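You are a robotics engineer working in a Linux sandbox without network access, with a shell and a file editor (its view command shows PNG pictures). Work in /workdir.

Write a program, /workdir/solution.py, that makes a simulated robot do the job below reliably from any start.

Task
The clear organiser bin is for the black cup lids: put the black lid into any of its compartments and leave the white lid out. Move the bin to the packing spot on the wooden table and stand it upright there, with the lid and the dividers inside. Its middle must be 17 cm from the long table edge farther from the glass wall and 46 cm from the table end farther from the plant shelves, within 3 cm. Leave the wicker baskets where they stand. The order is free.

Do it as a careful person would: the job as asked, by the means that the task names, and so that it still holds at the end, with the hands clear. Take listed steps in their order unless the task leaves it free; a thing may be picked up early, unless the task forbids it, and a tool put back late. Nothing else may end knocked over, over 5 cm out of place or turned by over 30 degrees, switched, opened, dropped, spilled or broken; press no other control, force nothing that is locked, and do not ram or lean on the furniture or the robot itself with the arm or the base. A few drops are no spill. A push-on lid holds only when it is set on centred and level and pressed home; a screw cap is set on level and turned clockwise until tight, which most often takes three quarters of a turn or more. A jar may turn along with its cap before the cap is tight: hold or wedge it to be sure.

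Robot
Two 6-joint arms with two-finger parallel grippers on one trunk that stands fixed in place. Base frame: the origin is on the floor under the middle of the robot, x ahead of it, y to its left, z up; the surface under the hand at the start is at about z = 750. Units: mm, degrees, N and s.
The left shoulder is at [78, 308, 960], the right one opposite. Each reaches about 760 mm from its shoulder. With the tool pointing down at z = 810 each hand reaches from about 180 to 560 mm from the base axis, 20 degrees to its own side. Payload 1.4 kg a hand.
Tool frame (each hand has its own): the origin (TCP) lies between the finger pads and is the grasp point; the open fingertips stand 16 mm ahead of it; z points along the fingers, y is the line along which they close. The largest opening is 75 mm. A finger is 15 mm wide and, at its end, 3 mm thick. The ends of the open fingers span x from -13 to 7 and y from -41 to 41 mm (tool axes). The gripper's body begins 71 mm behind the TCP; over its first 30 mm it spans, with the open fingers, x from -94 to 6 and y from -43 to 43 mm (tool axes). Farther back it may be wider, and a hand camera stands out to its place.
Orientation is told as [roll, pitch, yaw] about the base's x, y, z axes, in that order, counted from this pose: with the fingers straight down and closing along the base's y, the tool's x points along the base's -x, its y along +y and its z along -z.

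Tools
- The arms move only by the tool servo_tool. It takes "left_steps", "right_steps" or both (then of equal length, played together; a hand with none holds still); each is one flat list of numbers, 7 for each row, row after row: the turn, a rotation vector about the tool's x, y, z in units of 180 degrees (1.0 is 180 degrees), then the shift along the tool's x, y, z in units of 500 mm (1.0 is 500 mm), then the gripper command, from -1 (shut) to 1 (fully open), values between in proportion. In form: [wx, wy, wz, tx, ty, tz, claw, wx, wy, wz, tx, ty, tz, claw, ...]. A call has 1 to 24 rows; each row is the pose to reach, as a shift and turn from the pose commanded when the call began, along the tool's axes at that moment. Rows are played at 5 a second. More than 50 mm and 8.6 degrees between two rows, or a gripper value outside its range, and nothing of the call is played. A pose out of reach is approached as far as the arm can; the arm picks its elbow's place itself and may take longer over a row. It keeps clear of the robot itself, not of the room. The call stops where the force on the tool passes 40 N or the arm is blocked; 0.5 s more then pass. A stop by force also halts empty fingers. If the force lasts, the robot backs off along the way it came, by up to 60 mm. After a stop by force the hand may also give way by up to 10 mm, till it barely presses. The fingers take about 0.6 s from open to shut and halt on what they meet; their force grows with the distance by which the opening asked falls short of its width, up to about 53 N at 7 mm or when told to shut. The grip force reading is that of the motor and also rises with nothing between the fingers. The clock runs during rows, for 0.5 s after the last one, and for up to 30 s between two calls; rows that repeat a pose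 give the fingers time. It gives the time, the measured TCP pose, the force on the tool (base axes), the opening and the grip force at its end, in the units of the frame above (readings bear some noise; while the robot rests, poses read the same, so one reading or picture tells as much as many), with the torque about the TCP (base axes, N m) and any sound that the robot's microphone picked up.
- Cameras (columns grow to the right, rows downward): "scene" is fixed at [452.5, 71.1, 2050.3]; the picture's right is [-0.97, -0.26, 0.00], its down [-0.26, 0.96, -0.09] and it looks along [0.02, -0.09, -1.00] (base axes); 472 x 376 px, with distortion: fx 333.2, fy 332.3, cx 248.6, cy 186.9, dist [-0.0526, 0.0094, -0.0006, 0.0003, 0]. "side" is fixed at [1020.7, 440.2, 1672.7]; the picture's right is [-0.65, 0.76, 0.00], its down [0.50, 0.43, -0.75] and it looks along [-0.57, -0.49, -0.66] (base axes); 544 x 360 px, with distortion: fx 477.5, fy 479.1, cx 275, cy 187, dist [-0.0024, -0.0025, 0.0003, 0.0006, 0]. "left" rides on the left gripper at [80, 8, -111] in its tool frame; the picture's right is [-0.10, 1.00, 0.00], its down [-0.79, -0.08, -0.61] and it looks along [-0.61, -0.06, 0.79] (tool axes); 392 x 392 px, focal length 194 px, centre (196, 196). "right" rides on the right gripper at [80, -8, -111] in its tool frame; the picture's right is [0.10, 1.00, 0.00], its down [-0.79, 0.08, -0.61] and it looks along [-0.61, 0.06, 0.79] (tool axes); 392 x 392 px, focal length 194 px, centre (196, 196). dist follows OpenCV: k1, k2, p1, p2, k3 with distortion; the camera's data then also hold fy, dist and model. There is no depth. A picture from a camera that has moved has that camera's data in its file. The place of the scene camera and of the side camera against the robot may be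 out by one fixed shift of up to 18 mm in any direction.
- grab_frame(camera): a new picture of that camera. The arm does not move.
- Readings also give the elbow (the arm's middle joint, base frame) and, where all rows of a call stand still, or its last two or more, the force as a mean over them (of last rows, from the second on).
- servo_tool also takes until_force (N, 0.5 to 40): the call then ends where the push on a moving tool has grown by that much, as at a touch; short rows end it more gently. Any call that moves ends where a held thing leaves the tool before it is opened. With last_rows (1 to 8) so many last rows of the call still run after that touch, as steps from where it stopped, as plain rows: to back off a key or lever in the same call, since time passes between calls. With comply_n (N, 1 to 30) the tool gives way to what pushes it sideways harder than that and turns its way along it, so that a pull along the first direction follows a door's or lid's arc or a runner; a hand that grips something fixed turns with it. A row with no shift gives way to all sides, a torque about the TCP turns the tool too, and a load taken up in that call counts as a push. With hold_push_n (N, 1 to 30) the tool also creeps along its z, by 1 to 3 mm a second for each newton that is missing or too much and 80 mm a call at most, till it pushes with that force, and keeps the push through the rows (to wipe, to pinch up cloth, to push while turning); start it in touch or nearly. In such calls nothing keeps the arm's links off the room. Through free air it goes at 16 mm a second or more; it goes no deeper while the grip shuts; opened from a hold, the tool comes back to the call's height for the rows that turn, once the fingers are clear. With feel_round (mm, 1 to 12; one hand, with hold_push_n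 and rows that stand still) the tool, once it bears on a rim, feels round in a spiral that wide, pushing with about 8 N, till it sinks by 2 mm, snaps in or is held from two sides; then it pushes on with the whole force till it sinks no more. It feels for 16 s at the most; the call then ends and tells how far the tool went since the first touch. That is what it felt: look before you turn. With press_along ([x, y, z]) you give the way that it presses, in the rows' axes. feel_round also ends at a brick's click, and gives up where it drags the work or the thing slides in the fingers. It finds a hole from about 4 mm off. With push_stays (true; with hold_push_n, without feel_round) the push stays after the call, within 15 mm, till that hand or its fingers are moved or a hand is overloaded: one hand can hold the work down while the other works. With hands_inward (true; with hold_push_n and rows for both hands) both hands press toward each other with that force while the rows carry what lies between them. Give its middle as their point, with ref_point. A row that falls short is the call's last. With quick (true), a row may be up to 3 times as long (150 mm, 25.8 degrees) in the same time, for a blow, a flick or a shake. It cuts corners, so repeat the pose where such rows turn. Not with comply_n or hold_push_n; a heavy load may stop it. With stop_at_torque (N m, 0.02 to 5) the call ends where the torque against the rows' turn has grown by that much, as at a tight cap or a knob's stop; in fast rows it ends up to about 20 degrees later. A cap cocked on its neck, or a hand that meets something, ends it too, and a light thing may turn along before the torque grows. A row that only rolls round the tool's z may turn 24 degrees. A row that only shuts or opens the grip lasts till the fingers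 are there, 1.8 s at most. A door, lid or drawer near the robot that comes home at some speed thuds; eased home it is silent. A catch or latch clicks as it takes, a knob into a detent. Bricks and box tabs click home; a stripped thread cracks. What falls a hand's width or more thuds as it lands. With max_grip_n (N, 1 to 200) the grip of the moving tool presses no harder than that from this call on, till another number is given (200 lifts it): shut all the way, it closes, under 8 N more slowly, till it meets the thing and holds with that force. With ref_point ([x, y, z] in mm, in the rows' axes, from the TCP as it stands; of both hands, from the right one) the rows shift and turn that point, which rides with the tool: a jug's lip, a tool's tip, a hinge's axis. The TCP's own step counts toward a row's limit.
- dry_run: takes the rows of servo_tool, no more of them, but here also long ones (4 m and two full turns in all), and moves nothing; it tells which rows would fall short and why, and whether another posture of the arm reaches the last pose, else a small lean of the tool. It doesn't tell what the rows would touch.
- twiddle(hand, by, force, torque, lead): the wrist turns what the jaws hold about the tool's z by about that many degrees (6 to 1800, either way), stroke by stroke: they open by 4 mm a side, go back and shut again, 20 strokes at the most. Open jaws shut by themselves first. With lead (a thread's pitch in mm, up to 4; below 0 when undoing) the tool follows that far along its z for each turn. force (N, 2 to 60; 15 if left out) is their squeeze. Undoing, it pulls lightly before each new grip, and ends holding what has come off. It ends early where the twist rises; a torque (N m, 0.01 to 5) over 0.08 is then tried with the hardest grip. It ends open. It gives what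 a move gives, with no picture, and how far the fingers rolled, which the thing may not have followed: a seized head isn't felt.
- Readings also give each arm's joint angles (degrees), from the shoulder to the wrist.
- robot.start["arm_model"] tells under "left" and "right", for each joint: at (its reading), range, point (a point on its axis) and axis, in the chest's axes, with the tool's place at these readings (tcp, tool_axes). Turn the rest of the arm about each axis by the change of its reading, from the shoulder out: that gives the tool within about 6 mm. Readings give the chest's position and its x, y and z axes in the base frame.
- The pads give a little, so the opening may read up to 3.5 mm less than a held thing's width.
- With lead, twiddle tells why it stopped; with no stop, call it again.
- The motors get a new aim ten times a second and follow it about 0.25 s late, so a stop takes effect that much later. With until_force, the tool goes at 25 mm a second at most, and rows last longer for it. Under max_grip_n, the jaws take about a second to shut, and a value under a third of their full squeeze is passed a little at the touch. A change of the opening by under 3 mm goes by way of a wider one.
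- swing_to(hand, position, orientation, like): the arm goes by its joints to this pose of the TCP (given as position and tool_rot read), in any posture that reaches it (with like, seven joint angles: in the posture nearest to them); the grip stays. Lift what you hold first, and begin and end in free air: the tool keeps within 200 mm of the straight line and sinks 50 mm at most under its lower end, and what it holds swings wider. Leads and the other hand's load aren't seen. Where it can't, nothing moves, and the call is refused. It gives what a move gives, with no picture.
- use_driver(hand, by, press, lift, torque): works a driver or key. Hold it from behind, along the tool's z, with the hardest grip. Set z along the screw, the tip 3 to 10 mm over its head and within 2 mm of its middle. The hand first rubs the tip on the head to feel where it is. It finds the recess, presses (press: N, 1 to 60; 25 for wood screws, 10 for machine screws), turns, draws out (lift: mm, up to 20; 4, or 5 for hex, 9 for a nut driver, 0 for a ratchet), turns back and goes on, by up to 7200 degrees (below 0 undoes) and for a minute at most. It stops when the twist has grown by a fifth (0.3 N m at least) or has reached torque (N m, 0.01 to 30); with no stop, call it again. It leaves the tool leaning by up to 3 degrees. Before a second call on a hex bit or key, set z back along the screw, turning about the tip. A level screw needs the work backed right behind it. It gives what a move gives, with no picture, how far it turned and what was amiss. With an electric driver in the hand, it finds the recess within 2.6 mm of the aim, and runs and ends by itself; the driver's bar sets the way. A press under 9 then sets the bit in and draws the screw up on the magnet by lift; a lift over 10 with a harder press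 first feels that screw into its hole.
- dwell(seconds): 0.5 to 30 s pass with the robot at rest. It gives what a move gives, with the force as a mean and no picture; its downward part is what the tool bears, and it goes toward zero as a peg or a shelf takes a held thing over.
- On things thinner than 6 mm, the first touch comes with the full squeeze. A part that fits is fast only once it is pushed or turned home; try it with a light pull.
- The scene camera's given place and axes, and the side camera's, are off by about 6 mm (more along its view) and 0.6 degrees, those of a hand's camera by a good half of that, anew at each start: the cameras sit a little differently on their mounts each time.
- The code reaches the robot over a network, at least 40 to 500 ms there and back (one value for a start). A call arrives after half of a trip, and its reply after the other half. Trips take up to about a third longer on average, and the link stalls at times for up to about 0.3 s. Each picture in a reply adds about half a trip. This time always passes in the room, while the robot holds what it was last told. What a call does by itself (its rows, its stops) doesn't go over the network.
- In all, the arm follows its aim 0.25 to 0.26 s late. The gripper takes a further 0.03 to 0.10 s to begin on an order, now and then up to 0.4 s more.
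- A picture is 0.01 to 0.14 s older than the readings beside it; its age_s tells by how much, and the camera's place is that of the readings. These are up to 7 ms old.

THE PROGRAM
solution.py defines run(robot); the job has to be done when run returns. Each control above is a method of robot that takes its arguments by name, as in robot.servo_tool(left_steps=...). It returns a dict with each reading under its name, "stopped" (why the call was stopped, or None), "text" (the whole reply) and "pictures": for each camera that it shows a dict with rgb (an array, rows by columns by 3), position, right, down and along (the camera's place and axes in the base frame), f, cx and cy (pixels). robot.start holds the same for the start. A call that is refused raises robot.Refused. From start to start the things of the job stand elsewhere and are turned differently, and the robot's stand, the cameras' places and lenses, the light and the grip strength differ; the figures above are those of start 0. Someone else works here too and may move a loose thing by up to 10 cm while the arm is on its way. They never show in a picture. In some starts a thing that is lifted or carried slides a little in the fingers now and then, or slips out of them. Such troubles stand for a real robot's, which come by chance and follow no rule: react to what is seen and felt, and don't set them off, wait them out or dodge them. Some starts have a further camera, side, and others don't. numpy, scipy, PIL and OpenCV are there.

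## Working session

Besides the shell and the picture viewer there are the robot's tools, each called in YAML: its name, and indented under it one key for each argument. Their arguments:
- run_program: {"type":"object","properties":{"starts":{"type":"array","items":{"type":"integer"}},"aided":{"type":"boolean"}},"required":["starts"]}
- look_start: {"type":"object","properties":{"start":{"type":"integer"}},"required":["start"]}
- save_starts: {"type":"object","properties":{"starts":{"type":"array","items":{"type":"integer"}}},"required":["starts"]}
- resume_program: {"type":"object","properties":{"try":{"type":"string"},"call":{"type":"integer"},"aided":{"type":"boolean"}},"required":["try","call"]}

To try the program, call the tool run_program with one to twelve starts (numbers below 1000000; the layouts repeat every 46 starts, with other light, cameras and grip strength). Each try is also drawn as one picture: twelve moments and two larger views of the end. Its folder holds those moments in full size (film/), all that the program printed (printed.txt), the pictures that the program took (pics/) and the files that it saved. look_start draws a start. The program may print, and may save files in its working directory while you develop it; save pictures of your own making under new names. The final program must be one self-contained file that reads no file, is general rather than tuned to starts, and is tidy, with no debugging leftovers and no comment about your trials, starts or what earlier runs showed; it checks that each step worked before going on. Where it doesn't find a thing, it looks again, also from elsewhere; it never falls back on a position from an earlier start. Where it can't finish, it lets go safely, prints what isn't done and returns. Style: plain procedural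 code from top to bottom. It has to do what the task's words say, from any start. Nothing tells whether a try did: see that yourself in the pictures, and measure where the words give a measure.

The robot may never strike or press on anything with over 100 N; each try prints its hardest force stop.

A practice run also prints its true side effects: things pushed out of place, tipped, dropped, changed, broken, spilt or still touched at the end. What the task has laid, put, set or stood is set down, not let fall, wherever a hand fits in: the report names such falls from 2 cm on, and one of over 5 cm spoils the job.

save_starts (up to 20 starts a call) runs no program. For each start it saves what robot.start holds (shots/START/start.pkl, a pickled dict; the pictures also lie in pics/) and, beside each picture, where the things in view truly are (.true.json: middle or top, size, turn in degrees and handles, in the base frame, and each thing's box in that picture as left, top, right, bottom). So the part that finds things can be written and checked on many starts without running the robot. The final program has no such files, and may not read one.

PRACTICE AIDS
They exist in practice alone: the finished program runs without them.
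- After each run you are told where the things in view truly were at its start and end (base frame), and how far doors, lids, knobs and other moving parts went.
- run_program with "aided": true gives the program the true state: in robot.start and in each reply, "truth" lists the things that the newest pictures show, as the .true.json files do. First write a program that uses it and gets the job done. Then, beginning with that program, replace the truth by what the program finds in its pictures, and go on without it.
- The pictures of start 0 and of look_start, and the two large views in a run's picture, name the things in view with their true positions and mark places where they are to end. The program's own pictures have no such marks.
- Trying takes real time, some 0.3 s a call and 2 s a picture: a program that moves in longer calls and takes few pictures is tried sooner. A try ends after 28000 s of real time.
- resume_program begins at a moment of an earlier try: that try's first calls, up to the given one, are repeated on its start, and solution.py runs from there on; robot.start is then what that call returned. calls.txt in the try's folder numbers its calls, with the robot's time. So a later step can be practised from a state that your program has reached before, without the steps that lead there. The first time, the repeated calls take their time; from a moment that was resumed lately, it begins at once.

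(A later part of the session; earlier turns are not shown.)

```bash
cd /workdir && cat main.py
```

```text
"""Stands the organiser bin on the packing spot and puts the black cup lid into it.

The right hand pinches the bin's low front wall and slides the bin over the table. The lid is wider than
the gripper opens, so the left hand pinches it where it overhangs what it lies on.

Lengths are in mm, angles in degrees. A tool pose is a pair (position, axes). The place of a thing is
[x, y, z, tilt about x, tilt about y, yaw]. The table's x runs away from the robot, towards the glass
wall, and its y to the left, towards the plant shelves.
"""
from itertools import product
from types import SimpleNamespace

import cv2
import numpy as np
from scipy.spatial.transform import Rotation

TABLE_Z = 750.0
SPOT = (170.0, 460.0, 0.0)          # from the table's near right corner
EDGE_RIM, END_RIM = 5.0, 10.0       # the table reaches this far beyond the border seen from above

# The bin's bright edges from the middle of its foot, left half; the low wall is at -x.
BIN_EDGES = [
    [(123.5, 0, 176), (123.5, 167, 176), (115, 188, 176), (94, 196.5, 176), (-48, 196.5, 176), (-69, 196, 169),
     (-93, 194, 146), (-112.5, 189, 116), (-123.5, 172, 74), (-123.5, 0, 74)],
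    [(-5, 0, 131), (-5, 185, 131)],
    [(111, 60, 131), (-41, 60, 131), (-72, 60, 129), (-100, 60, 113), (-118, 60, 85)]]
BIN_LEDGE = [(121.5, 0, 154), (121.5, 166, 154), (113, 186, 154), (93, 194, 154), (-70, 194, 154)]
# Their straight, level stretches: middle, axis along which they run, length.
BIN_BARS = [((123.5, 0, 176), 1, 320), ((-123.5, 0, 74), 1, 340), ((-5, 0, 131), 1, 360),
            ((25, 196.5, 176), 0, 140), ((25, -196.5, 176), 0, 140), ((30, 60, 131), 0, 160), ((30, -60, 131), 0, 160)]
BIN_FLOOR = 4.0

LID_RADIUS = 46.7
LID_HEIGHT = 18.5
LID_PROFILE = [(LID_RADIUS, 0), (45, 8), (38.5, LID_HEIGHT)]
COVER_THICKNESS = 8.0
COVER_HEIGHT = 103.0                # of the lidded basket
OVERHANG_DEPTH = 17.0               # how far the lid's middle is to lie behind the cover's edge for the pinch
FIRST_DEPTH, GRIP_DEPTH = 9.0, 28.0  # how far the lid reaches behind the TCP when pinched and when carried
CARRY_PITCH = 36.0                  # up to this the lid rests on the lower finger even if the grip gives
RELEASE_PITCH = 52.0                # of the hand when it stands the lid in the bin
LAST_PITCH, LAST_LEAN = 60.0, 35.0  # of the hand and of the lid when that leaves the finger
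LOOSE_OPENING = 30.0

PLATE_FRONT = 165.0                 # of the plate that carries the arms
FULL_OPENING = 75.0
FINGERTIP = 16.0
# Outlines of the open fingertips as the left hand's camera sees them, in the tool's axes.
FINGER_OUTLINES = [
    [(6, -48.2, -13.1), (6, -44.5, 4.4), (6, -42, 16.3), (6, -38.2, 16.3), (-1, -37.5, 13.6), (-3.2, -37.5, 12.7),
     (-10.3, -37.5, 5.7)],
    [(-15.1, 37.5, 2.6), (-7.3, 37.5, 12.2), (-2.1, 37.5, 16.5), (6, 38.2, 16.3), (6, 41.3, 16.3), (6, 43.7, 2.4),
     (6, 45.9, -8.5), (6, 52.7, -25.1)]]
WRIST = np.array([-44.0, 0, -166])  # where the last two joints' axes meet, in the tool's axes
STRAIGHT_ELBOW = 20.0
JOINTS = [0, 1, 3, 4, 5, 6]         # the entries of a joint reading that move
JOINT_LAG = np.array([0.2, 0.38, 0.37, 0.3, 0.25, 0.22])
TOOL_DOWN = np.diag([-1.0, 1.0, -1.0])
SIDES = {'left': 1, 'right': -1}
VIEW_AXES = ('right', 'down', 'along')


class Setback(Exception):
    """A step did not work; the job goes on from a fresh look."""


# ---------------------------------------------------------------- geometry

def turn(vector):
    return cv2.Rodrigues(np.radians(np.array(vector, float)))[0]


def turn_vector(axes):
    return np.degrees(Rotation.from_matrix(axes).as_rotvec())


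def yawed(angle):
    return turn([0, 0, angle])


def tool_axes(azimuth, pitch, roll=0):
    """Axes of a tool that points `pitch` below level. With a roll of 90 one finger is above the other."""
    return yawed(azimuth) @ turn([0, pitch - 90, 0]) @ TOOL_DOWN @ yawed(roll)


def axes_of(place):
    return turn([place[3], place[4], 0]) @ yawed(place[5])


def to_base(place, points):
    return place[:3] + np.asarray(points, float) @ axes_of(place).T


def to_local(place, points):
    return (np.asarray(points, float) - place[:3]) @ axes_of(place)


def pose_at(place, point, azimuth, pitch, roll=0):
    return to_base(place, point), axes_of(place) @ tool_axes(azimuth, pitch, roll)


def raised(pose, height):
    return pose[0] + [0, 0, height], pose[1]


def backed(pose, distance):
    return pose[0] - distance * pose[1][:, 2], pose[1]


def points_along(lines, step):
    """Evenly spaced points on polylines, and the directions there."""
    points, directions = [], []
    for line in lines:
        for a, b in zip(np.array(line, float), np.array(line[1:], float)):
            length = np.linalg.norm(b - a)
            count = max(1, round(length / step))
            points += [a + (b - a) * (k + 0.5) / count for k in range(count)]
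            directions += [(b - a) / length] * count
    return np.array(points), np.array(directions)


# ---------------------------------------------------------------- arms

def connect(robot):
    bot = SimpleNamespace(robot=robot, reading=robot.start, aim={}, opening={}, mount={}, table_yaw=0.0,
                          camera_shift={name: np.zeros(3) for name in ('left', 'right', 'scene')}, finger_match=0.0,
                          lid_source=None, upside_down=False, holds_bin=False,
                          undone='the table was not found, so nothing was moved')
    for hand in SIDES:
        position, axes = bot.aim[hand] = tool_pose(bot, hand)
        bot.opening[hand] = FULL_OPENING
        picture = robot.start['pictures'][hand]
        bot.mount[hand] = dict(picture, position=(picture['position'] - position) @ axes,
                               **{name: picture[name] @ axes for name in VIEW_AXES})
    return bot


def tool_pose(bot, hand):
    axes = Rotation.from_euler('xyz', bot.reading[hand + '_tool_rot'], degrees=True).as_matrix() @ TOOL_DOWN
    return np.array(bot.reading[hand + '_position'], float), axes


def arm_chain(bot, hand, angles):
    """The tool's pose at these joint angles, and a point on each joint's axis with its direction."""
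    model = bot.robot.start['arm_model'][hand]
    axes, origin = np.eye(3), np.array(bot.robot.start['chest position'], float)
    points, directions = [], []
    for angle, joint in zip(angles, JOINTS):
        point, direction = np.array(model['point'][joint]), np.array(model['axis'][joint])
        points.append(axes @ point + origin)
        directions.append(axes @ direction)
        step = turn(direction * (angle - model['at'][joint]))
        origin, axes = origin + axes @ (point - step @ point), axes @ step
    pose = axes @ model['tcp'] + origin, axes @ np.array(model['tool_axes']).T
    return pose, np.array(points), np.array(directions)


def shoulder(bot, hand):
    return arm_chain(bot, hand, np.zeros(6))[1][0]


def solve_arm(bot, hand, pose):
    """Joint angles for a pose and their least distance from a limit, which is -1 for a pose out of reach."""
    low, high = np.array(bot.robot.start['arm_model'][hand]['range'])[JOINTS].T
    low[2] = STRAIGHT_ELBOW
    wrist = pose[0] + pose[1] @ WRIST - shoulder(bot, hand)
    angles = np.array([-SIDES[hand] * np.degrees(np.arctan2(wrist[1], wrist[0])), 25, 90, 20, 90, 0])
    for _ in range(50):
        (position, axes), points, directions = arm_chain(bot, hand, angles)
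        error = np.r_[pose[0] - position, 200 * np.radians(turn_vector(pose[1] @ axes.T))]
        if np.linalg.norm(error) < 0.05:
            return angles, min((angles - low).min(), (high - angles).min())
        jacobian = np.vstack([np.cross(directions, position - points).T, 200 * directions.T])
        step = np.degrees(np.linalg.solve(jacobian.T @ jacobian + 20 * np.eye(6), jacobian.T @ error))
        angles = np.clip(angles + step * min(1, 20 / np.abs(step).max()), low, high)
    return angles, -1


def joint_path(bot, hand, pose, count):
    """The tool's poses on the way to `pose` when all joints turn evenly."""
    start, goal = solve_arm(bot, hand, bot.aim[hand])[0], solve_arm(bot, hand, pose)[0]
    return [arm_chain(bot, hand, angles)[0] for angles in np.linspace(start, goal, count)]


def steps(bot, hand, poses, openings):
    """The argument that gives servo_tool or dry_run one row for each pose."""
    position, axes = bot.aim[hand]
    rows = [[*turn_vector(axes.T @ pose[1]) / 180, *(pose[0] - position) @ axes / 500, 2 * opening / FULL_OPENING - 1]
            for pose, opening in zip(poses, openings)]
    return {hand + '_steps': np.ravel(rows).tolist()}


def reachable(bot, hand, poses, margin=4):
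    """Whether the arm can go through these poses, with room at its joints' limits and clear of the robot itself."""
    if any(solve_arm(bot, hand, pose)[1] < margin for pose in poses):
        return False
    path = joint_path(bot, hand, poses[0], 8)[1:] + poses[1:]
    return 'fall short' not in bot.robot.dry_run(**steps(bot, hand, path, [bot.opening[hand]] * len(path)))['text']


def first_reachable(bot, hand, poses, purpose, margin=4):
    for pose in poses:
        if reachable(bot, hand, [pose], margin):
            return pose
    raise Setback(f'the {hand} hand cannot reach {purpose}')


def play(bot, hand, poses, opening=None, **options):
    """Sends one row for each pose, while the fingers go evenly to `opening`."""
    last = bot.opening[hand] if opening is None else opening
    openings = np.linspace(bot.opening[hand], last, len(poses) + 1)[1:]
    for first in range(0, len(poses), 24):
        part = slice(first, first + 24)
        bot.reading = bot.robot.servo_tool(**steps(bot, hand, poses[part], openings[part]), **options)
        bot.aim[hand], bot.opening[hand] = poses[part][-1], openings[part][-1]
        if bot.reading['stopped'] or 'out of reach' in bot.reading['text']:
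            bot.aim[hand] = tool_pose(bot, hand)
            raise Setback(f'the {hand} hand stopped: {bot.reading["stopped"] or "out of reach"}')


def straight(start, end, stride, least=1):
    rotation = turn_vector(start[1].T @ end[1])
    count = int(np.ceil(max(1, least, np.linalg.norm(end[0] - start[0]) / stride, np.linalg.norm(rotation) / 7.5)))
    return [(start[0] + (end[0] - start[0]) * k / count, start[1] @ turn(rotation * k / count))
            for k in range(1, count + 1)]


def led(bot, hand, pose):
    """The pose to command so that the joints, which stop short by their friction, come to rest at `pose`."""
    now, goal = solve_arm(bot, hand, tool_pose(bot, hand))[0], solve_arm(bot, hand, pose)[0]
    plain = arm_chain(bot, hand, goal)[0]
    ahead = arm_chain(bot, hand, goal + JOINT_LAG * np.clip((goal - now) / 0.2, -1, 1))[0]
    return pose[0] + ahead[0] - plain[0], ahead[1] @ plain[1].T @ pose[1]


def bend_needed(bot, hand, pose):
    """How far the shoulder or the elbow has to turn for this pose. A stretched arm sways if that goes fast."""
    angles, margin = solve_arm(bot, hand, pose)
    if margin < 0:
        raise Setback(f'a pose is out of reach of the {hand} hand')
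    return np.abs(angles - solve_arm(bot, hand, bot.aim[hand])[0])[:3].max()


def move(bot, hand, pose, stride=35, opening=None):
    """Moves the tool along a straight line, by `stride` in each row at most."""
    least = 4 * bend_needed(bot, hand, pose) / stride
    play(bot, hand, straight(bot.aim[hand], led(bot, hand, pose), stride, least), opening)


def swing(bot, hand, pose, opening=None):
    """Moves through free air by turning all joints evenly."""
    poses = joint_path(bot, hand, pose, 2 + int(bend_needed(bot, hand, pose) / 6))
    while any(len(straight(a, b, 42)) > 1 for a, b in zip(poses, poses[1:])):
        poses = joint_path(bot, hand, pose, len(poses) + 1)
    play(bot, hand, straight(bot.aim[hand], poses[0], 42)[:-1] + poses, opening)


def set_fingers(bot, hand, opening, **options):
    """Opens or shuts the fingers in place and gives the opening that they come to."""
    bot.opening[hand] = opening
    play(bot, hand, [bot.aim[hand]] * 4, **options)
    return bot.reading[hand + '_opening']


def rise(bot, hand, height=1000.0):
    """Lifts the hand straight up, leaning the tool outwards where the wrist needs it."""
    position, axes = tool_pose(bot, hand)
    if position[2] < height - 20:
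        outwards = position - shoulder(bot, hand)
        hinge = np.array([outwards[1], -outwards[0], 0]) / np.hypot(*outwards[:2])
        poses = [(np.r_[position[:2], height], turn(hinge * lean) @ axes) for lean in (0, 10, 20, 30, -10, -20, -30)]
        move(bot, hand, first_reachable(bot, hand, poses, 'a place above the things', 0.5), 25)


def park(bot, hand):
    """Brings the hand up and to its own side, out of the scene camera's way.

    Rows are relative, so the move ends with an absolute one, which cancels what they have drifted.
    """
    azimuth = bot.table_yaw + 75 * SIDES[hand]
    pose = np.r_[shoulder(bot, hand)[:2], 1020] + yawed(azimuth) @ [300, 0, 0], tool_axes(azimuth, 75)
    if np.linalg.norm(pose[0] - bot.aim[hand][0]) > 1:
        rise(bot, hand)
        swing(bot, hand, pose, FULL_OPENING)
        orientation = Rotation.from_matrix(pose[1] @ TOOL_DOWN).as_euler('xyz', degrees=True)
        bot.reading = bot.robot.swing_to(hand=hand, position=pose[0].tolist(), orientation=orientation.tolist(),
                                         like=list(bot.reading[hand + '_joint angles']))
        bot.aim[hand] = pose


# ---------------------------------------------------------------- pictures

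def project(picture, points):
    offset = np.asarray(points, float) - picture['position']
    depth = offset @ picture['along']
    depth = np.where(depth > 1, depth, np.nan)
    x, y = offset @ picture['right'] / depth, offset @ picture['down'] / depth
    if 'dist' in picture:
        k1, k2, p1, p2, k3 = picture['dist']
        r2 = x * x + y * y
        radial = 1 + r2 * (k1 + r2 * (k2 + r2 * k3))
        x, y = (x * radial + 2 * p1 * x * y + p2 * (r2 + 2 * x * x),
                y * radial + 2 * p2 * x * y + p1 * (r2 + 2 * y * y))
    return np.stack([picture['cx'] + picture['f'] * x, picture['cy'] + picture.get('fy', picture['f']) * y], -1)


def on_level(picture, pixels, z):
    """Where the rays of these pixels meet the height z."""
    fx, fy = picture['f'], picture.get('fy', picture['f'])
    matrix = np.array([[fx, 0, picture['cx']], [0, fy, picture['cy']], [0, 0, 1]])
    flat = cv2.undistortPoints(np.float64(pixels).reshape(-1, 1, 2), matrix, np.float64(picture.get('dist', [0] * 5)))
    rays = flat[:, :, 0] * picture['right'] + flat[:, :, 1] * picture['down'] + picture['along']
    return picture['position'] + rays * (z - picture['position'][2]) / np.minimum(rays[:, 2:], -1e-3)


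def hand_mask(mount, opening):
    """The pixels of a hand's camera that the gripper itself covers."""
    finger = np.array([(7, 0, 17), (7, 5, 17), (-4, 0, 17), (-16, 0, 3), (-50, 0, -55), (7, 0, -72), (7, 29, -62),
< truncated lines 320-771 >
...lid = fit_lid(picture, lid, 12, (20, 20, 20, 3), False)
    bot.upside_down = lid is not None and bot.lid_source is not None and lid[2] > bot.lid_source[2] + 7
    if bot.upside_down:
        lid = fit_lid(picture, lid - [0, 0, 12, 0, 0, 0], 12, (20, 20, 20, 3), True)
    if lid is None:
        raise Setback('the left hand does not see the black lid')
    if lid[2] < TABLE_Z + COVER_HEIGHT / 2:
        raise Setback('the lid lies on the table, where no finger gets under it')
    edge = find_cover_edge(picture, lid)
    if edge is None:
        raise Setback("the left hand does not see the basket's edge")
    return np.r_[lid[:5], edge[1]], edge[0]


def follow_lid(bot, lid, spread):
    """The lid's place from a new picture of the left hand."""
    now = fit_lid(look(bot, 'left'), lid, 12 * (spread[0] // 6), spread, bot.upside_down)
    if now is None or np.linalg.norm(now[:2] - lid[:2]) > 2.2 * spread[0]:
        raise Setback('the lid is not where it was')
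    return now


def hook_pose(bot, lid, pitch, slack=0.0, height=0.0):
    """The shut hand's pose when it reaches over the lid, with its fingertips `slack` behind it."""
    axes, top_radius = tool_axes(0, pitch, 90), LID_RADIUS + 2 if bot.upside_down else LID_PROFILE[-1][0]
    tip = [top_radius + 3 + 9 / np.tan(np.radians(pitch - 10)) + slack, 0, 9 + height]
    return pose_at(lid, tip - FINGERTIP * axes[:, 2] + 2 * axes[:, 0], 0, pitch, 90)


def drag_lid(bot, lid, behind_edge):
    """Hooks the fingertips behind the lid and draws it forward till it overhangs the cover's edge."""
    way = behind_edge - OVERHANG_DEPTH
    for pitch in (55, 65, 50, 75, 45, 40, 35):
        poses = [hook_pose(bot, lid, pitch, *point) for point in ((-20, 45), (8, 16), (8, 0), (-way, 0))]
        if solve_arm(bot, 'left', hook_pose(bot, lid, pitch, 42))[1] >= 0 and reachable(bot, 'left', poses, 2):
            break
    else:
        return pull_lid_nearer(bot, lid, min(60, way - 10))
    swing(bot, 'left', hook_pose(bot, lid, pitch, -20, 45), 0)
    lid = follow_lid(bot, lid, (12, 12, 12, 2.5))
    for height in (16, 0):
        move(bot, 'left', hook_pose(bot, lid, pitch, 6, height), 8)
        lid = follow_lid(bot, lid, (7, 7, 3, 1))
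    goal, hook = to_base(lid, [(-way, 0, 0), (6, 0, 0)])
    for _ in range(10):
        rest, slack = -to_local(lid, goal)[0], to_local(lid, hook)[0]
        if rest < 3 or slack < -25:
            break
        stroke = min(25, rest)
        move(bot, 'left', hook_pose(bot, lid, pitch, slack - stroke), 6)
        hook = to_base(lid, [slack - stroke, 0, 0])
        lid = follow_lid(bot, np.r_[to_base(lid, [min(0, 3 + max(0, slack) - stroke), 0, 0]), lid[3:]], (10, 8, 3, 1))
    move(bot, 'left', hook_pose(bot, lid, pitch, 3), 6)
    move(bot, 'left', hook_pose(bot, lid, pitch, 0, 45), 12)
    return lid


def press_pose(lid, azimuth, along, height):
    """The shut hand's pose with its fingertips `height` above the lid's top and `along` beyond its middle."""
    tip = yawed(azimuth) @ [along, 0, LID_HEIGHT + height]
    return backed(pose_at(lid, tip, azimuth, 60, 90), FINGERTIP)


def pull_lid_nearer(bot, lid, way):
    """Presses the fingertips on a lid that the hand cannot reach behind, and pulls it along."""
    azimuth = max((-25, 0, 25), key=lambda azimuth: solve_arm(bot, 'left', press_pose(lid, azimuth, -22, 0))[1])
    swing(bot, 'left', press_pose(lid, azimuth, -50, 35), 0)
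    lid = follow_lid(bot, lid, (12, 12, 12, 2.5))
    for along, height in ((-24, 12), (-24, -5), (-24 - way, -5), (-24 - way, 35)):
        move(bot, 'left', press_pose(lid, azimuth, along, height), 8)
    return np.r_[to_base(lid, yawed(azimuth) @ [-way, 0, 0]), lid[3:]]


def pinch_pose(lid, grip, below=5.0, tipped=0.0, opening=FULL_OPENING):
    """The hand's pose with its lower finger `below` the lid's overhang.

    With `tipped` the finger has raised the lid's rim by that angle, and has slid a little farther under it.
    """
    axes, heading, up = tool_axes(grip.azimuth, grip.pitch, 90), yawed(grip.azimuth)[:, 0], np.array([0, 0, 1.0])
    pitch, angle = np.radians([grip.pitch, tipped])
    depth = LID_RADIUS - grip.inset * heading[0]
    tip = np.array([-grip.inset, 0, 0]) - (depth * np.tan(pitch) + below) * up
    tip += 2 * LID_RADIUS * ((1 - np.cos(angle)) * heading + np.sin(angle) * up) + 6 * (angle / pitch) ** 3 * axes[:, 2]
    upwards = np.sin(pitch) * heading + np.cos(pitch) * up
    return pose_at(lid, tip - FINGERTIP * axes[:, 2] + opening / 2 * upwards - axes[:, 0], grip.azimuth, grip.pitch, 90)


def pinch_approach(lid, grip):
    """The poses by which the lower finger comes down in front of the lid and goes under it."""
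    before = backed(pinch_pose(lid, grip, 8), 48)
    return [raised(before, 55), before, backed(pinch_pose(lid, grip, 6), 15), pinch_pose(lid, grip)]


def choose_grip(bot, lid, behind_edge):
    """The straightest and flattest way under the lid that the arm has room for."""
    for azimuth, pitch in [(0, 20), (0, 25), (15, 25), (30, 25), (0, 35), (15, 35), (30, 35), (45, 25), (45, 35),
                           (15, 45), (30, 45), (45, 45), (60, 35), (45, 52), (30, 52)]:
        inset = max(behind_edge, 14) + 7 + 8 * np.sin(np.radians(azimuth))
        grip = SimpleNamespace(azimuth=azimuth, pitch=pitch, inset=inset)
        poses = pinch_approach(lid, grip)
        if reachable(bot, 'left', poses + [raised(pose, -4) for pose in poses], 3):
            return grip
    raise Setback('the left hand cannot reach under the lid')


def pinch_lid(bot, lid, behind_edge):
    """Brings the lower finger under the overhang, tips the lid up till it lies on that finger, and shuts the hand."""
    grip = choose_grip(bot, lid, behind_edge)
    swing(bot, 'left', pinch_approach(lid, grip)[0], FULL_OPENING)
    lid = follow_lid(bot, lid, (12, 12, 12, 2.5))
    try:
        for stage, stride, doubt in ((1, 20, 8), (2, 8, 4)):
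            move(bot, 'left', pinch_approach(lid, grip)[stage], stride)
            lid = follow_lid(bot, lid, (doubt, doubt, doubt, 1.5))
        move(bot, 'left', pinch_pose(lid, grip), 4)
    except Setback:
        play(bot, 'left', straight(bot.aim['left'], pinch_approach(lid, grip)[1], 8))
        raise
    arc = [pinch_pose(lid, grip, 0, share * (grip.pitch - 2), FULL_OPENING - share * (FULL_OPENING - 28))
           for share in np.arange(1, 11) / 10]
    play(bot, 'left', [led(bot, 'left', pose) for pose in arc], 28)
    set_fingers(bot, 'left', 0, max_grip_n=30)
    deepen_grip(bot, grip)
    move(bot, 'left', raised(tool_pose(bot, 'left'), 30), 12)


def swivelled(bot, depth, angle, sink):
    """Poses that pitch the hand down by `angle` about the held lid's far edge, while it sinks by `sink`."""
    (position, axes), (width, sag) = tool_pose(bot, 'left'), lid_hold(bot)
    far_edge = turn([sag, 0, 0]) @ [0, 0, 2 * LID_RADIUS] - [0, width / 2, depth]
    turned = [(share, axes @ turn([share * angle, 0, 0])) for share in np.arange(1, 11) / 10]
    return [(position + (axes - new_axes) @ far_edge - [0, 0, share * sink], new_axes) for share, new_axes in turned]


def deepen_grip(bot, grip):
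    """Stands the pinched lid up on the cover, slides the loosened fingers down it, and lays it flatter again."""
    for pitch in (60, 66, 54, 48):
        upwards = swivelled(bot, FIRST_DEPTH, pitch - grip.pitch, 10)
        deep = backed(upwards[-1], -10)
        if reachable(bot, 'left', upwards[1::2] + [deep], 2):
            play(bot, 'left', [led(bot, 'left', pose) for pose in upwards])
            set_fingers(bot, 'left', 24)
            move(bot, 'left', deep, 4)
            set_fingers(bot, 'left', 0)
            play(bot, 'left', swivelled(bot, GRIP_DEPTH, grip.pitch - pitch, 0))
            return


def pick_up_lid(bot, table, lid):
    for _ in range(5):
        lid, behind_edge = inspect_lid(bot, table, lid)
        if behind_edge < OVERHANG_DEPTH + 6:
            bot.lid_source = lid
            return pinch_lid(bot, lid, behind_edge)
        lid = drag_lid(bot, lid, behind_edge)
    raise Setback('the lid does not come to the edge')


def holds_lid(bot):
    return bot.opening['left'] == 0 and 1.2 < bot.reading['left_opening'] < 26


def lid_hold(bot):
    """The opening of the fingers on the lid, and the angle by which the lid hangs below their line.

    The squeeze tips the lid towards its wide face, and the more it has, the farther the fingers are shut.
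    """
    if not holds_lid(bot):
        raise Setback('the lid is not in the fingers')
    width = bot.reading['left_opening']
    return width, np.clip(5 * (17 - width), 0, 60) * (-1 if bot.upside_down else 1)


def leaning_pose(stand, hold, height=0.0, share=None):
    """The hand's pose for standing the lid on its far edge, raised by `height`. The lid is taken to lie as far out
    as at the first pinch: it settles there when the grip is loosened, and the fingers have room in the bin.

    With `share` the grip is loose and the lid has sunk that much of its way down, with its rim sliding along
    the lower finger to the tip.
    """
    (opening, sag), depth = hold, FIRST_DEPTH
    pitch = min(RELEASE_PITCH - sag / 2, CARRY_PITCH + max(0, -sag) if height > 30 else 90)
    lean = pitch + sag
    if share is not None:
        pitch, lean = pitch + share * (LAST_PITCH - pitch), lean + share * (LAST_LEAN - lean)
        depth, opening = depth - share ** 2 * (depth + FINGERTIP), LOOSE_OPENING
    rim = 2 * LID_RADIUS * turn([0, lean, 0]) @ [-1, 0, 0] + [0, 0, height]
    return pose_at(stand, rim + tool_axes(0, pitch, 90) @ [0, opening / 2, depth], 0, pitch, 90)


def lay_lid_down(bot, stand):
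    """Stands the lid on its far edge, loosens the grip, and lowers the near edge till it slides off the finger."""
    for height, stride in ((45, 20), (15, 12), (-5, 5)):
        hold = lid_hold(bot)
        pose = leaning_pose(stand, hold, height)
        move(bot, 'left', pose, stride)
        if tool_pose(bot, 'left')[0][2] > pose[0][2] + 16 + max(0, -height):
            raise Setback('the lid is caught on its way down')
    set_fingers(bot, 'left', LOOSE_OPENING)
    arc = [leaning_pose(stand, hold, 0, share) for share in np.arange(1, 15) / 14]
    play(bot, 'left', [led(bot, 'left', pose) for pose in arc])
    move(bot, 'left', backed(arc[-1], 20), 5)
    move(bot, 'left', raised(backed(arc[-1], 35), 50), 20)


def stand_in_bin(box, compartment, azimuth):
    """Where the lid's far edge is to meet the floor of a front compartment."""
    point = np.array([-60, compartment, BIN_FLOOR]) + yawed(azimuth) @ [34, 0, 0]
    return np.r_[to_base(box, point), box[3:5], box[5] + azimuth]


def choose_compartment(bot, box):
    """The first front compartment that the arm has room for, and the direction in which the hand goes into it."""
    hold = lid_hold(bot)
    for compartment in (128, 5, -117):
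        for azimuth in (-20, -28, -10, 0):
            stand = stand_in_bin(box, compartment, azimuth)
            poses = [leaning_pose(stand, hold, height) for height in (205, 45, -15)]
            last = leaning_pose(stand - [8, 0, 0, 0, 0, 0], hold, -8, 1)
            if reachable(bot, 'left', poses + [last, backed(last, 35)], 6):
                return compartment, azimuth
    raise Setback('the left hand cannot reach into the bin')


def carry_lid(bot, stand, height):
    """Brings the lid to `height` above a stand.

    On the way the hand is as level as the arm allows, so that the lid rests on the lower finger, and it passes
    through a high point, since it dips in a long swing.
    """
    rise(bot, 'left', 1020)
    path = joint_path(bot, 'left', leaning_pose(stand, lid_hold(bot), height), 3)
    for (position, axes), z in zip(path, (1020, 1065, 1045)):
        azimuth = np.degrees(np.arctan2(axes[1, 2], axes[0, 2]))
        poses = [(np.r_[position[:2], z - lower], tool_axes(azimuth + aside, pitch, 90))
                 for pitch, lower, aside in product((12, 22, 32, 45), (0, 20), (0, -15, 15))]
        swing(bot, 'left', first_reachable(bot, 'left', poses, "a way over the bin's rim"))
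    swing(bot, 'left', leaning_pose(stand, lid_hold(bot), height))


def put_lid_in_bin(bot, box):
    """Carries the lid over the bin and lays it down in a front compartment."""
    carry_lid(bot, stand_in_bin(box, *choose_compartment(bot, box)), 205)
    box = follow_bin(bot, 'left', box, 70)
    way_in = choose_compartment(bot, box)
    move(bot, 'left', leaning_pose(stand_in_bin(box, *way_in), lid_hold(bot), 140), 20)
    lay_lid_down(bot, stand_in_bin(follow_bin(bot, 'left', box, 25), *way_in))


def carry_lid_back(bot):
    """Brings the held lid over the cover that it was taken from, and gives a place to stand it there."""
    stand = np.r_[to_base(bot.lid_source, [75, 0, 0]), bot.lid_source[3:]]
    carry_lid(bot, stand, 90)
    return stand


def put_lid_back(bot):
    lay_lid_down(bot, carry_lid_back(bot))


# ---------------------------------------------------------------- the job

def next_step(bot, table, tolerance):
    """Looks at how things stand, notes what is still undone, and does it."""
    park(bot, 'right')
    if holds_lid(bot):
        carry_lid_back(bot)
    else:
        park(bot, 'left')
    picture, spot = look(bot, 'scene'), np.r_[to_base(table, SPOT), table[3:]]
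    middle = np.r_[to_base(table, [300, 420, 0]), table[3:]]
    box = find_bin(picture, middle, 380, 32)
    if box is None:
        box = look_for_bin(bot, middle)
    if np.linalg.norm(box[:2] - spot[:2]) > tolerance:
        bot.undone = 'the bin is not on its spot'
        return slide_bin(bot, box, spot)
    bot.undone = 'the black lid is not in the bin'
    if not holds_lid(bot):
        lid = find_lid(picture, table, [TABLE_Z, TABLE_Z + COVER_HEIGHT], 0.72)
        if lid is None:
            lid = look_for_lid(bot, table, box)
        if np.all(np.abs(to_local(box, lid[:3])[:2]) < [115, 185]):
            bot.undone = None
            return
        pick_up_lid(bot, table, np.r_[lid[:2], TABLE_Z + COVER_HEIGHT, lid[3:]])
    put_lid_in_bin(bot, box)


def attempt(step, bot, *arguments):
    """Runs a step and gives its result; after a setback the bin is let go and the result is None."""
    try:
        return step(bot, *arguments)
    except (Setback, bot.robot.Refused) as setback:
        print('Setback:', setback)
    if bot.holds_bin:
        attempt(let_go_of_bin, bot)


def run(robot):
    bot = connect(robot)
    calibrate_on_fingers(bot, robot.start['pictures']['left'])
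    table = None
    for count in range(12):
        if table is None:
            table = attempt(survey, bot)
        else:
            attempt(next_step, bot, table, min(10 + count, 20))
        if bot.undone is None:
            print('Done: the bin stands on its spot with the black lid in it.')
            return
    if holds_lid(bot):
        attempt(put_lid_back, bot)
    attempt(park, bot, 'right')
    if not holds_lid(bot):
        attempt(park, bot, 'left')
    print('Not done:', bot.undone)
```

```bash
cd /workdir && cat lg.sh tail.py mk.sh; ls runs | tail -30
```

```text
#!/bin/bash
# lg.sh run from to : log lines between call numbers
awk -v a=$2 -v b=$3 '{ if ($1 ~ /^[0-9]+$/) n=$1; if (n>=a && n<=b) print }' runs/$1/log.txt | grep -v "shift" | sed -e 's/np.float64//g' -e 's/  */ /g' -e 's/\([0-9]\.[0-9]\)[0-9]*/\1/g' | awk '/^ err/{printf " %s",$0;next}{printf "\n%s",$0}' | cut -c1-210; echo


# ======== development wrapper ========
import pickle, time, sys
np.set_printoptions(linewidth=220, suppress=True, precision=1)
import builtins
_log = open('log.txt', 'w', buffering=1)
def dprint(*a): builtins.print(*a, file=_log)
D = SimpleNamespace(n=0, truth={}, bot=None, depth=0)
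class Spy:
    def __init__(s, r): s.r = r; s.start = r.start; s.Refused = r.Refused; s.note(r.start)
    def note(s, rep):
        for t in rep.get('truth', []):
            k = t['name']
            if k == 'cup lid':
                if 'white' not in D.truth and t['centre'][2] < 800 or 'white' in D.truth and np.linalg.norm(np.array(t['centre']) - D.truth['white']['centre']) < 3: k = 'white'
                else: k = 'black'
            if k in ('black', 'clear organiser bin', 'large basket lid', 'large lidded basket'):
                o = D.truth.get(k)
                if o is None or np.linalg.norm(np.array(o['centre']) - t['centre']) > 1.5 or abs(o['tilt'] - t['tilt']) > 1: dprint('      TRUE', k, t['centre'], 'yaw', t['yaw'], 'tilt', t['tilt'], t.get('foot_top_z'))
                else: continue
            D.truth[k] = t
    def servo_tool(s, **kw):
        rep = s.r.servo_tool(**kw); D.n += 1; h = 'left' if 'left_steps' in kw else 'right'
        dprint('%3d' % D.n, '%.0fs' % rep['time'], sys._getframe(2).f_code.co_name, h, len(kw[h + '_steps']) // 7, 'p', rep[h + '_position'], 'F', rep[h + '_wrist_force'], 'open', rep[h + '_opening'], rep[h + '_grasp_force'], 'q', np.round(np.array(rep[h + '_joint angles'])[JOINTS]).astype(int), rep['stopped'] or '', rep.get('sound') or '')
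        return rep
    def grab_frame(s, camera):
        rep = s.r.grab_frame(camera=camera); D.n += 1; s.note(rep); D.rep = rep
        return rep
    def dry_run(s, **kw):
        rep = s.r.dry_run(**kw); D.n += 1
        if 'short' in rep['text']: dprint('%3d' % D.n, 'dry', sys._getframe(2).f_code.co_name, rep['text'][:150])
        return rep
    def swing_to(s, **kw):
        rep = s.r.swing_to(**kw); D.n += 1; dprint('%3d' % D.n, 'swing_to', kw['hand'], np.array(rep[kw['hand'] + '_position']) - kw['position'])
        return rep
    def dwell(s, **kw):
        rep = s.r.dwell(**kw); D.n += 1; dprint('%3d' % D.n, 'dwell', rep['left_position'], rep['right_position'])
        return rep
    def __getattr__(s, k): return getattr(s.r, k)
def _wrap(name, show):
    f = globals()[name]
    def g(*a, **k):
        r = f(*a, **k); show(r, a); return r
    globals()[name] = g
def _look(r, a):
    bot = a[0]; pickle.dump(dict(pic=r, cam=a[1], reading={k: v for k, v in bot.reading.items() if k != 'pictures'}, truth=dict(D.truth), mount={h: dict(m, rgb=np.zeros((392, 392, 0))) for h, m in bot.mount.items()}, shift=bot.camera_shift), open('g%03d_%s.pkl' % (D.n, a[1]), 'wb'))
def _say(name): return lambda r, a: dprint('    %d' % D.n, name, r)
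def _moved(r, a):
    p = tool_pose(a[0], a[1]); dprint('        err', p[0] - a[2][0], turn_vector(p[1] @ a[2][1].T))
def _cal(r, a): dprint('    shift', a[0].camera_shift['left'], round(a[0].finger_match, 2))
_wrap('look', _look); _wrap('move', _moved); _wrap('swing', _moved); _wrap('calibrate_on_fingers', _cal)
for _n in ('fit_bin', 'clear_of_robot', 'fit_lid', 'find_lid', 'find_cover_edge', 'find_near_edge', 'find_right_end', 'survey', 'choose_grip', 'choose_compartment', 'choose_wall_grasp'): _wrap(_n, _say(_n))
_wrap('first_reachable', lambda r, a: dprint('    %d' % D.n, 'reach', a[3], r[0], 'pitch %.0f az %.0f' % (-np.degrees(np.arcsin(r[1][2, 2])), np.degrees(np.arctan2(r[1][1, 2], r[1][0, 2])))))
def print(*a):
    dprint(*a); builtins.print(*a)
_run = run
def run(robot):
    _run(Spy(robot))
#!/bin/bash
cat main.py tail.py "$@" > solution.py
049_start400
050_start400
051_start400
052_start400
053_start415
053_start466
053_start469
053_start489
053_start492
053_start504
053_start507
054_start400
055_start400
056_start400
057_start400
058_start400
059_start400
060_start400
061_start552
061_start553
061_start554
061_start555
061_start556
061_start557
061_start558
061_start559
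061_start560
061_start561
061_start581
061_start584
```

```bash
cd /workdir && sed -n 316,560p main.py
```

```text
def hand_mask(mount, opening):
    """The pixels of a hand's camera that the gripper itself covers."""
    finger = np.array([(7, 0, 17), (7, 5, 17), (-4, 0, 17), (-16, 0, 3), (-50, 0, -55), (7, 0, -72), (7, 29, -62),
                       (7, 29, -72)]) + [0, opening / 2, 0]
    body = [(x, y, z) for x in (7, -94) for y in (-52, 52) for z in (-66, -130)]
    mask = np.zeros(mount['rgb'].shape[:2], np.uint8)
    for part in (finger, finger * [1, -1, 1], body):
        cv2.fillConvexPoly(mask, cv2.convexHull(np.int32(project(mount, part))), 1)
    return cv2.dilate(mask, np.ones((7, 7))) > 0


def steady_picture(bot, hand):
    """A picture of a hand's camera, taken again while the arm still sways."""
    for _ in range(5):
        position, axes = tool_pose(bot, hand)
        picture = bot.robot.grab_frame(camera=hand)['pictures'][hand]
        if np.linalg.norm(picture['position'] - position - axes @ bot.mount[hand]['position']) < 2.2:
            break
        bot.reading = bot.robot.dwell(seconds=0.7)
    return picture


def look(bot, camera):
    """A new picture, with the camera's place corrected and with `hidden` marking what the gripper covers."""
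    if camera == 'scene':
        picture = bot.robot.grab_frame(camera=camera)['pictures'][camera]
        return dict(picture, position=picture['position'] + bot.camera_shift[camera],
                    hidden=np.zeros(picture['rgb'].shape[:2], bool))
    picture = steady_picture(bot, camera)
    if camera == 'left' and bot.opening[camera] == FULL_OPENING:
        calibrate_on_fingers(bot, picture)
    mount = dict(bot.mount[camera], position=bot.mount[camera]['position'] + bot.camera_shift[camera])
    return dict(picture, position=picture['position'] + tool_pose(bot, camera)[1] @ bot.camera_shift[camera],
                hidden=hand_mask(mount, bot.reading[camera + '_opening']))


def look_towards(bot, hand, point):
    """A wide view of the table from a hand held high, in the direction of `point`."""
    heading = point - shoulder(bot, hand)
    azimuth = np.degrees(np.arctan2(heading[1], heading[0]))
    position = np.r_[shoulder(bot, hand)[:2], 1100] + yawed(azimuth) @ [250, 0, 0]
    poses = [(position, tool_axes(azimuth, pitch)) for pitch in (68, 62, 56)]
    swing(bot, hand, first_reachable(bot, hand, poses, 'a view of the table'), 0)
    return look(bot, hand)


def shade(picture, channel):
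    """The logarithm of one colour, so that contrasts do not depend on the light; NaN where hidden."""
    image = np.log(cv2.GaussianBlur(picture['rgb'][..., channel].astype(np.float32), (0, 0), 0.7) + 25)
    return np.where(picture.get('hidden', False), np.float32(np.nan), image)


def sample(image, pixels):
    table = np.nan_to_num(pixels, nan=-99).astype(np.float32).reshape(-1, pixels.shape[-2], 2)
    values = cv2.remap(image, table, None, cv2.INTER_LINEAR, borderMode=cv2.BORDER_CONSTANT, borderValue=np.nan)
    return values.reshape(pixels.shape[:-1])


def across(directions):
    return directions[..., ::-1] * [1, -1] / np.linalg.norm(directions, axis=-1, keepdims=True)


def fit_outline(outline, response, guess, spread, reaches, least, shifts=(0,)):
    """Moves a model onto the edges of a picture.

    outline(values) gives the model's pixels and their normals, response(pixels, normals) tells how much the
    picture looks like the edge there, and `spread` how far each value may be from its guess. One fit begins at
    each of the `shifts` from the guess. Gives the best one's values, and for each of its points whether it lies
    on an edge and whether it is in view.
    """
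    guess, stiffness, fits = np.array(guess, float), 1 / np.square(spread), []
    for shift in shifts:
        values = guess + shift
        for reach in reaches:
            pixels, normals = outline(values)
            offsets = np.linspace(-reach, reach, 33)
            strength = response(pixels[:, None] + offsets[:, None] * normals[:, None], normals[:, None])
            in_view = np.isfinite(strength[:, len(offsets) // 2])
            strength = np.nan_to_num(strength) * (1 - 0.3 * (offsets / reach) ** 2)
            found, gaps = in_view & (strength.max(1) > least), offsets[strength.argmax(1)]
            jacobian = np.nan_to_num([np.sum((outline(values + step)[0] - pixels) * normals, 1) / 0.01
                                      for step in 0.01 * np.eye(len(values))]).T
            change = np.zeros(len(values))
            for sharpness in range(1, 7):
                weights = found / (1 + ((gaps - jacobian @ change) / max(0.5, reach / sharpness)) ** 2) ** 2 / 1.5
                change = np.linalg.solve(jacobian.T @ (weights[:, None] * jacobian) + np.diag(stiffness),
                                         jacobian.T @ (weights * gaps) + stiffness * (guess - values))
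            values = values + change
        fits.append((values, found & (np.abs(gaps - jacobian @ change) < 1.2), in_view))
    return max(fits, key=lambda fit: fit[1].sum())


def level_shifts(reach, step):
    offsets = sorted(range(-reach, reach + 1, step), key=abs)
    return [[x, y, 0, 0, 0, 0] for x in offsets for y in offsets]


def brightening(image):
    return lambda pixels, normals: sample(image, pixels + normals) - sample(image, pixels - normals)


def calibrate_on_fingers(bot, picture):
    """Finds where the left camera sits against its open fingertips, and keeps the clearest measurement."""
    points, directions = points_along(FINGER_OUTLINES, 1.5)

    def outline(shift):
        pixels = project(bot.mount['left'], points - shift)
        return pixels, across(project(bot.mount['left'], points - shift + directions) - pixels)

    response = brightening(shade(picture, 0))
    shift, matched, _ = fit_outline(outline, response, [0, 0, 0], [5, 5, 6], (12, 8, 4, 2, 2), 0.12)
    if matched.mean() > max(bot.finger_match, 0.6):
        bot.camera_shift['left'], bot.finger_match = shift, matched.mean()


# ---------------------------------------------------------------- finding the table

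def table_border(picture):
    """Points round the table top as far as it is seen, and for each whether it is more than the picture's frame."""
    rgb = cv2.GaussianBlur(picture['rgb'].astype(np.float32), (0, 0), 1)
    warmth = rgb[..., 0] - rgb[..., 2]
    level = np.percentile(warmth, 92)
    wood = (warmth > max(0.25 * level, 8)) & (rgb[..., 0] > 0.5 * np.median(rgb[warmth >= level, 0]))
    wood = cv2.morphologyEx(np.uint8(wood), cv2.MORPH_OPEN, np.ones((3, 3)))
    patches = [contour[:, 0] for contour in cv2.findContours(wood, cv2.RETR_EXTERNAL, cv2.CHAIN_APPROX_NONE)[0]
               if cv2.contourArea(contour) > 900]
    if not patches:
        raise Setback('the table is not in view')
    pixels = np.vstack(patches)
    inside = np.all((pixels > 2) & (pixels < np.array(wood.shape[::-1]) - 3), 1)
    return on_level(picture, pixels, TABLE_Z), inside


def outer_edge(points, real, azimuth, jut):
    """The side of a border that faces away from `azimuth`: its points and the length over which it is seen.

    Wooden parts under the table top may show beyond that side by as much as `jut`.
    """
    depth, along = (points @ yawed(azimuth)).T[:2]
    bands = real & (np.abs(depth - np.percentile(depth, 1) - np.arange(0, jut, 2)[:, None]) < 6)
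    on_edge = bands[bands.sum(1).argmax()]
    return points[on_edge], 20 * len(set(along[on_edge] // 20))


def find_near_edge(picture):
    """The yaw of the table and the distance of its near edge from the robot."""
    points, real = table_border(picture)
    yaw = max(np.arange(-60, 60.5, 0.5), key=lambda azimuth: len(outer_edge(points, real, azimuth, 90)[0]))
    edge, length = outer_edge(points, real, yaw, 90)
    if length < 250:
        raise Setback('the near edge of the table is not in view')
    depth, along = (edge @ yawed(yaw)).T[:2]
    yaw -= np.degrees(np.polyfit(along, depth, 1)[0])
    return yaw, np.median(edge @ yawed(yaw)[:, 0]) - EDGE_RIM


def find_right_end(picture, yaw, near):
    """Where the right end of the table lies along the table's y, or None."""
    points, real = table_border(picture)
    nearby = np.abs(points @ yawed(yaw)[:, 0] - near - 300) < 350
    if not nearby.any():
        return None
    edge, length = outer_edge(points[nearby], real[nearby], yaw + 90, 14)
    return np.median(edge @ yawed(yaw)[:, 1]) - END_RIM if length >= 160 else None


# ---------------------------------------------------------------- finding the bin

def search_bin(picture, around, reach, yaws):
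    """The place within `reach` where the bin's straight edges best match the bright lines of the picture."""
    image, step, rim = shade(picture, 2), 4, 50
    ticks = step * np.arange(-reach // step - rim, reach // step + rim + 1)
    grid = np.stack(np.meshgrid(ticks, ticks, [0], indexing='ij'), -1)[:, :, 0]
    best, place = -np.inf, None
    for yaw in yaws:
        centre, score = np.r_[around[:5], around[5] + yaw], 0
        for middle, axis, length in BIN_BARS:
            view = sample(image, project(picture, to_base(centre, grid + middle)))
            line = view - (np.roll(view, 2, 1 - axis) + np.roll(view, -2, 1 - axis)) / 2
            line = cv2.blur(np.clip(np.nan_to_num(line), -0.15, 0.15), np.roll([1, length // step], axis))
            score = score + cv2.dilate(line, np.ones((3, 3)))[rim:-rim, rim:-rim] * np.sqrt(length)
        score = cv2.blur(score, (3, 3))
        if score.max() > best:
            offset = grid[rim:-rim, rim:-rim].reshape(-1, 3)[score.argmax()]
            best, place = score.max(), np.r_[to_base(centre, offset), centre[3:]]
    return place


def fit_bin(picture, guess, spread, least, shifts=(0,)):
    """The bin's place near `guess`, or None. `spread` is the doubt in height and in tilt.

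    The share `least` of the edges of either direction must be seen. Only from nearby does the ledge under the rim
    show as a line of its own.
    """
    image = shade(picture, 2)
    lines = BIN_EDGES + [BIN_LEDGE] * int(np.linalg.norm(guess[:3] - picture['position']) < 700)
    points, directions = points_along(lines + [np.array(line) * [1, -1, 1] for line in lines], 10)
    distances = np.linalg.norm(to_base(guess, points) - picture['position'], axis=1)
    widths = np.maximum(2, 4.5 * picture['f'] / distances)[:, None, None]

    def outline(place):
        pixels = project(picture, to_base(place, points))
        return pixels, across(project(picture, to_base(place, points + directions)) - pixels)

    def bright_line(pixels, normals):
        a, b = sample(image, pixels - widths * normals), sample(image, pixels + widths * normals)
        return sample(image, pixels) - 0.75 * np.maximum(a, b) - 0.25 * np.minimum(a, b)

    place, matched, in_view = fit_outline(outline, bright_line, guess, [30, 30, spread[0], spread[1], spread[1], 5],
                                          (12, 9, 6, 4, 3, 2, 2), 0.03, shifts)
    lengthwise = np.abs(directions[:, 1]) > 0.7
    clear = all(matched[part].sum() > max(10, least * in_view[part].sum()) for part in (lengthwise, ~lengthwise))
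    return place if clear else None


def find_bin(picture, around, reach, turned, spread=(4, 0.3)):
    """The upright bin's place within `reach` and `turned` degrees of `around`, or None."""
    upright = np.r_[around[:2], TABLE_Z, 0, 0, around[5]]
    return fit_bin(picture, search_bin(picture, upright, reach, np.arange(-turned, turned + 1, 4)), spread, 0.5)


def refit_bin(picture, box, least):
    """The bin's place as the readings of the arm that took the picture have it, their errors included; or None.

    The fits begin from the places where the bin would appear if the hand leaned and lay off its readings.
    """
    ray = box[:3] - picture['position']
    errors = product((0, -3, 3, -6, 6), (0, -3, 3), (0, -20, 20), (0, -20, 20))
    shifts = [np.r_[turn([a, b, 0]) @ ray - ray + [x, y, 0], a, b, 0] for a, b, x, y in errors]
    return fit_bin(picture, box, (16, 4), least, shifts)


def follow_bin(bot, hand, box, reach):
    """The bin's place from a new picture of a hand, in which a held lid hides some of the edges."""
    seen = refit_bin(look(bot, hand), box, 0.35 if hand == 'left' else 0.6)
    if seen is None or np.linalg.norm(seen[:3] - box[:3]) > reach:
        raise Setback('the bin is not where it was')
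    return seen


# ---------------------------------------------------------------- finding the lid

def lid_rings(upside_down):
    angles = np.linspace(0, 2 * np.pi, 72, endpoint=False)
    profile = [(radius, LID_HEIGHT - z if upside_down else z) for radius, z in LID_PROFILE]
```

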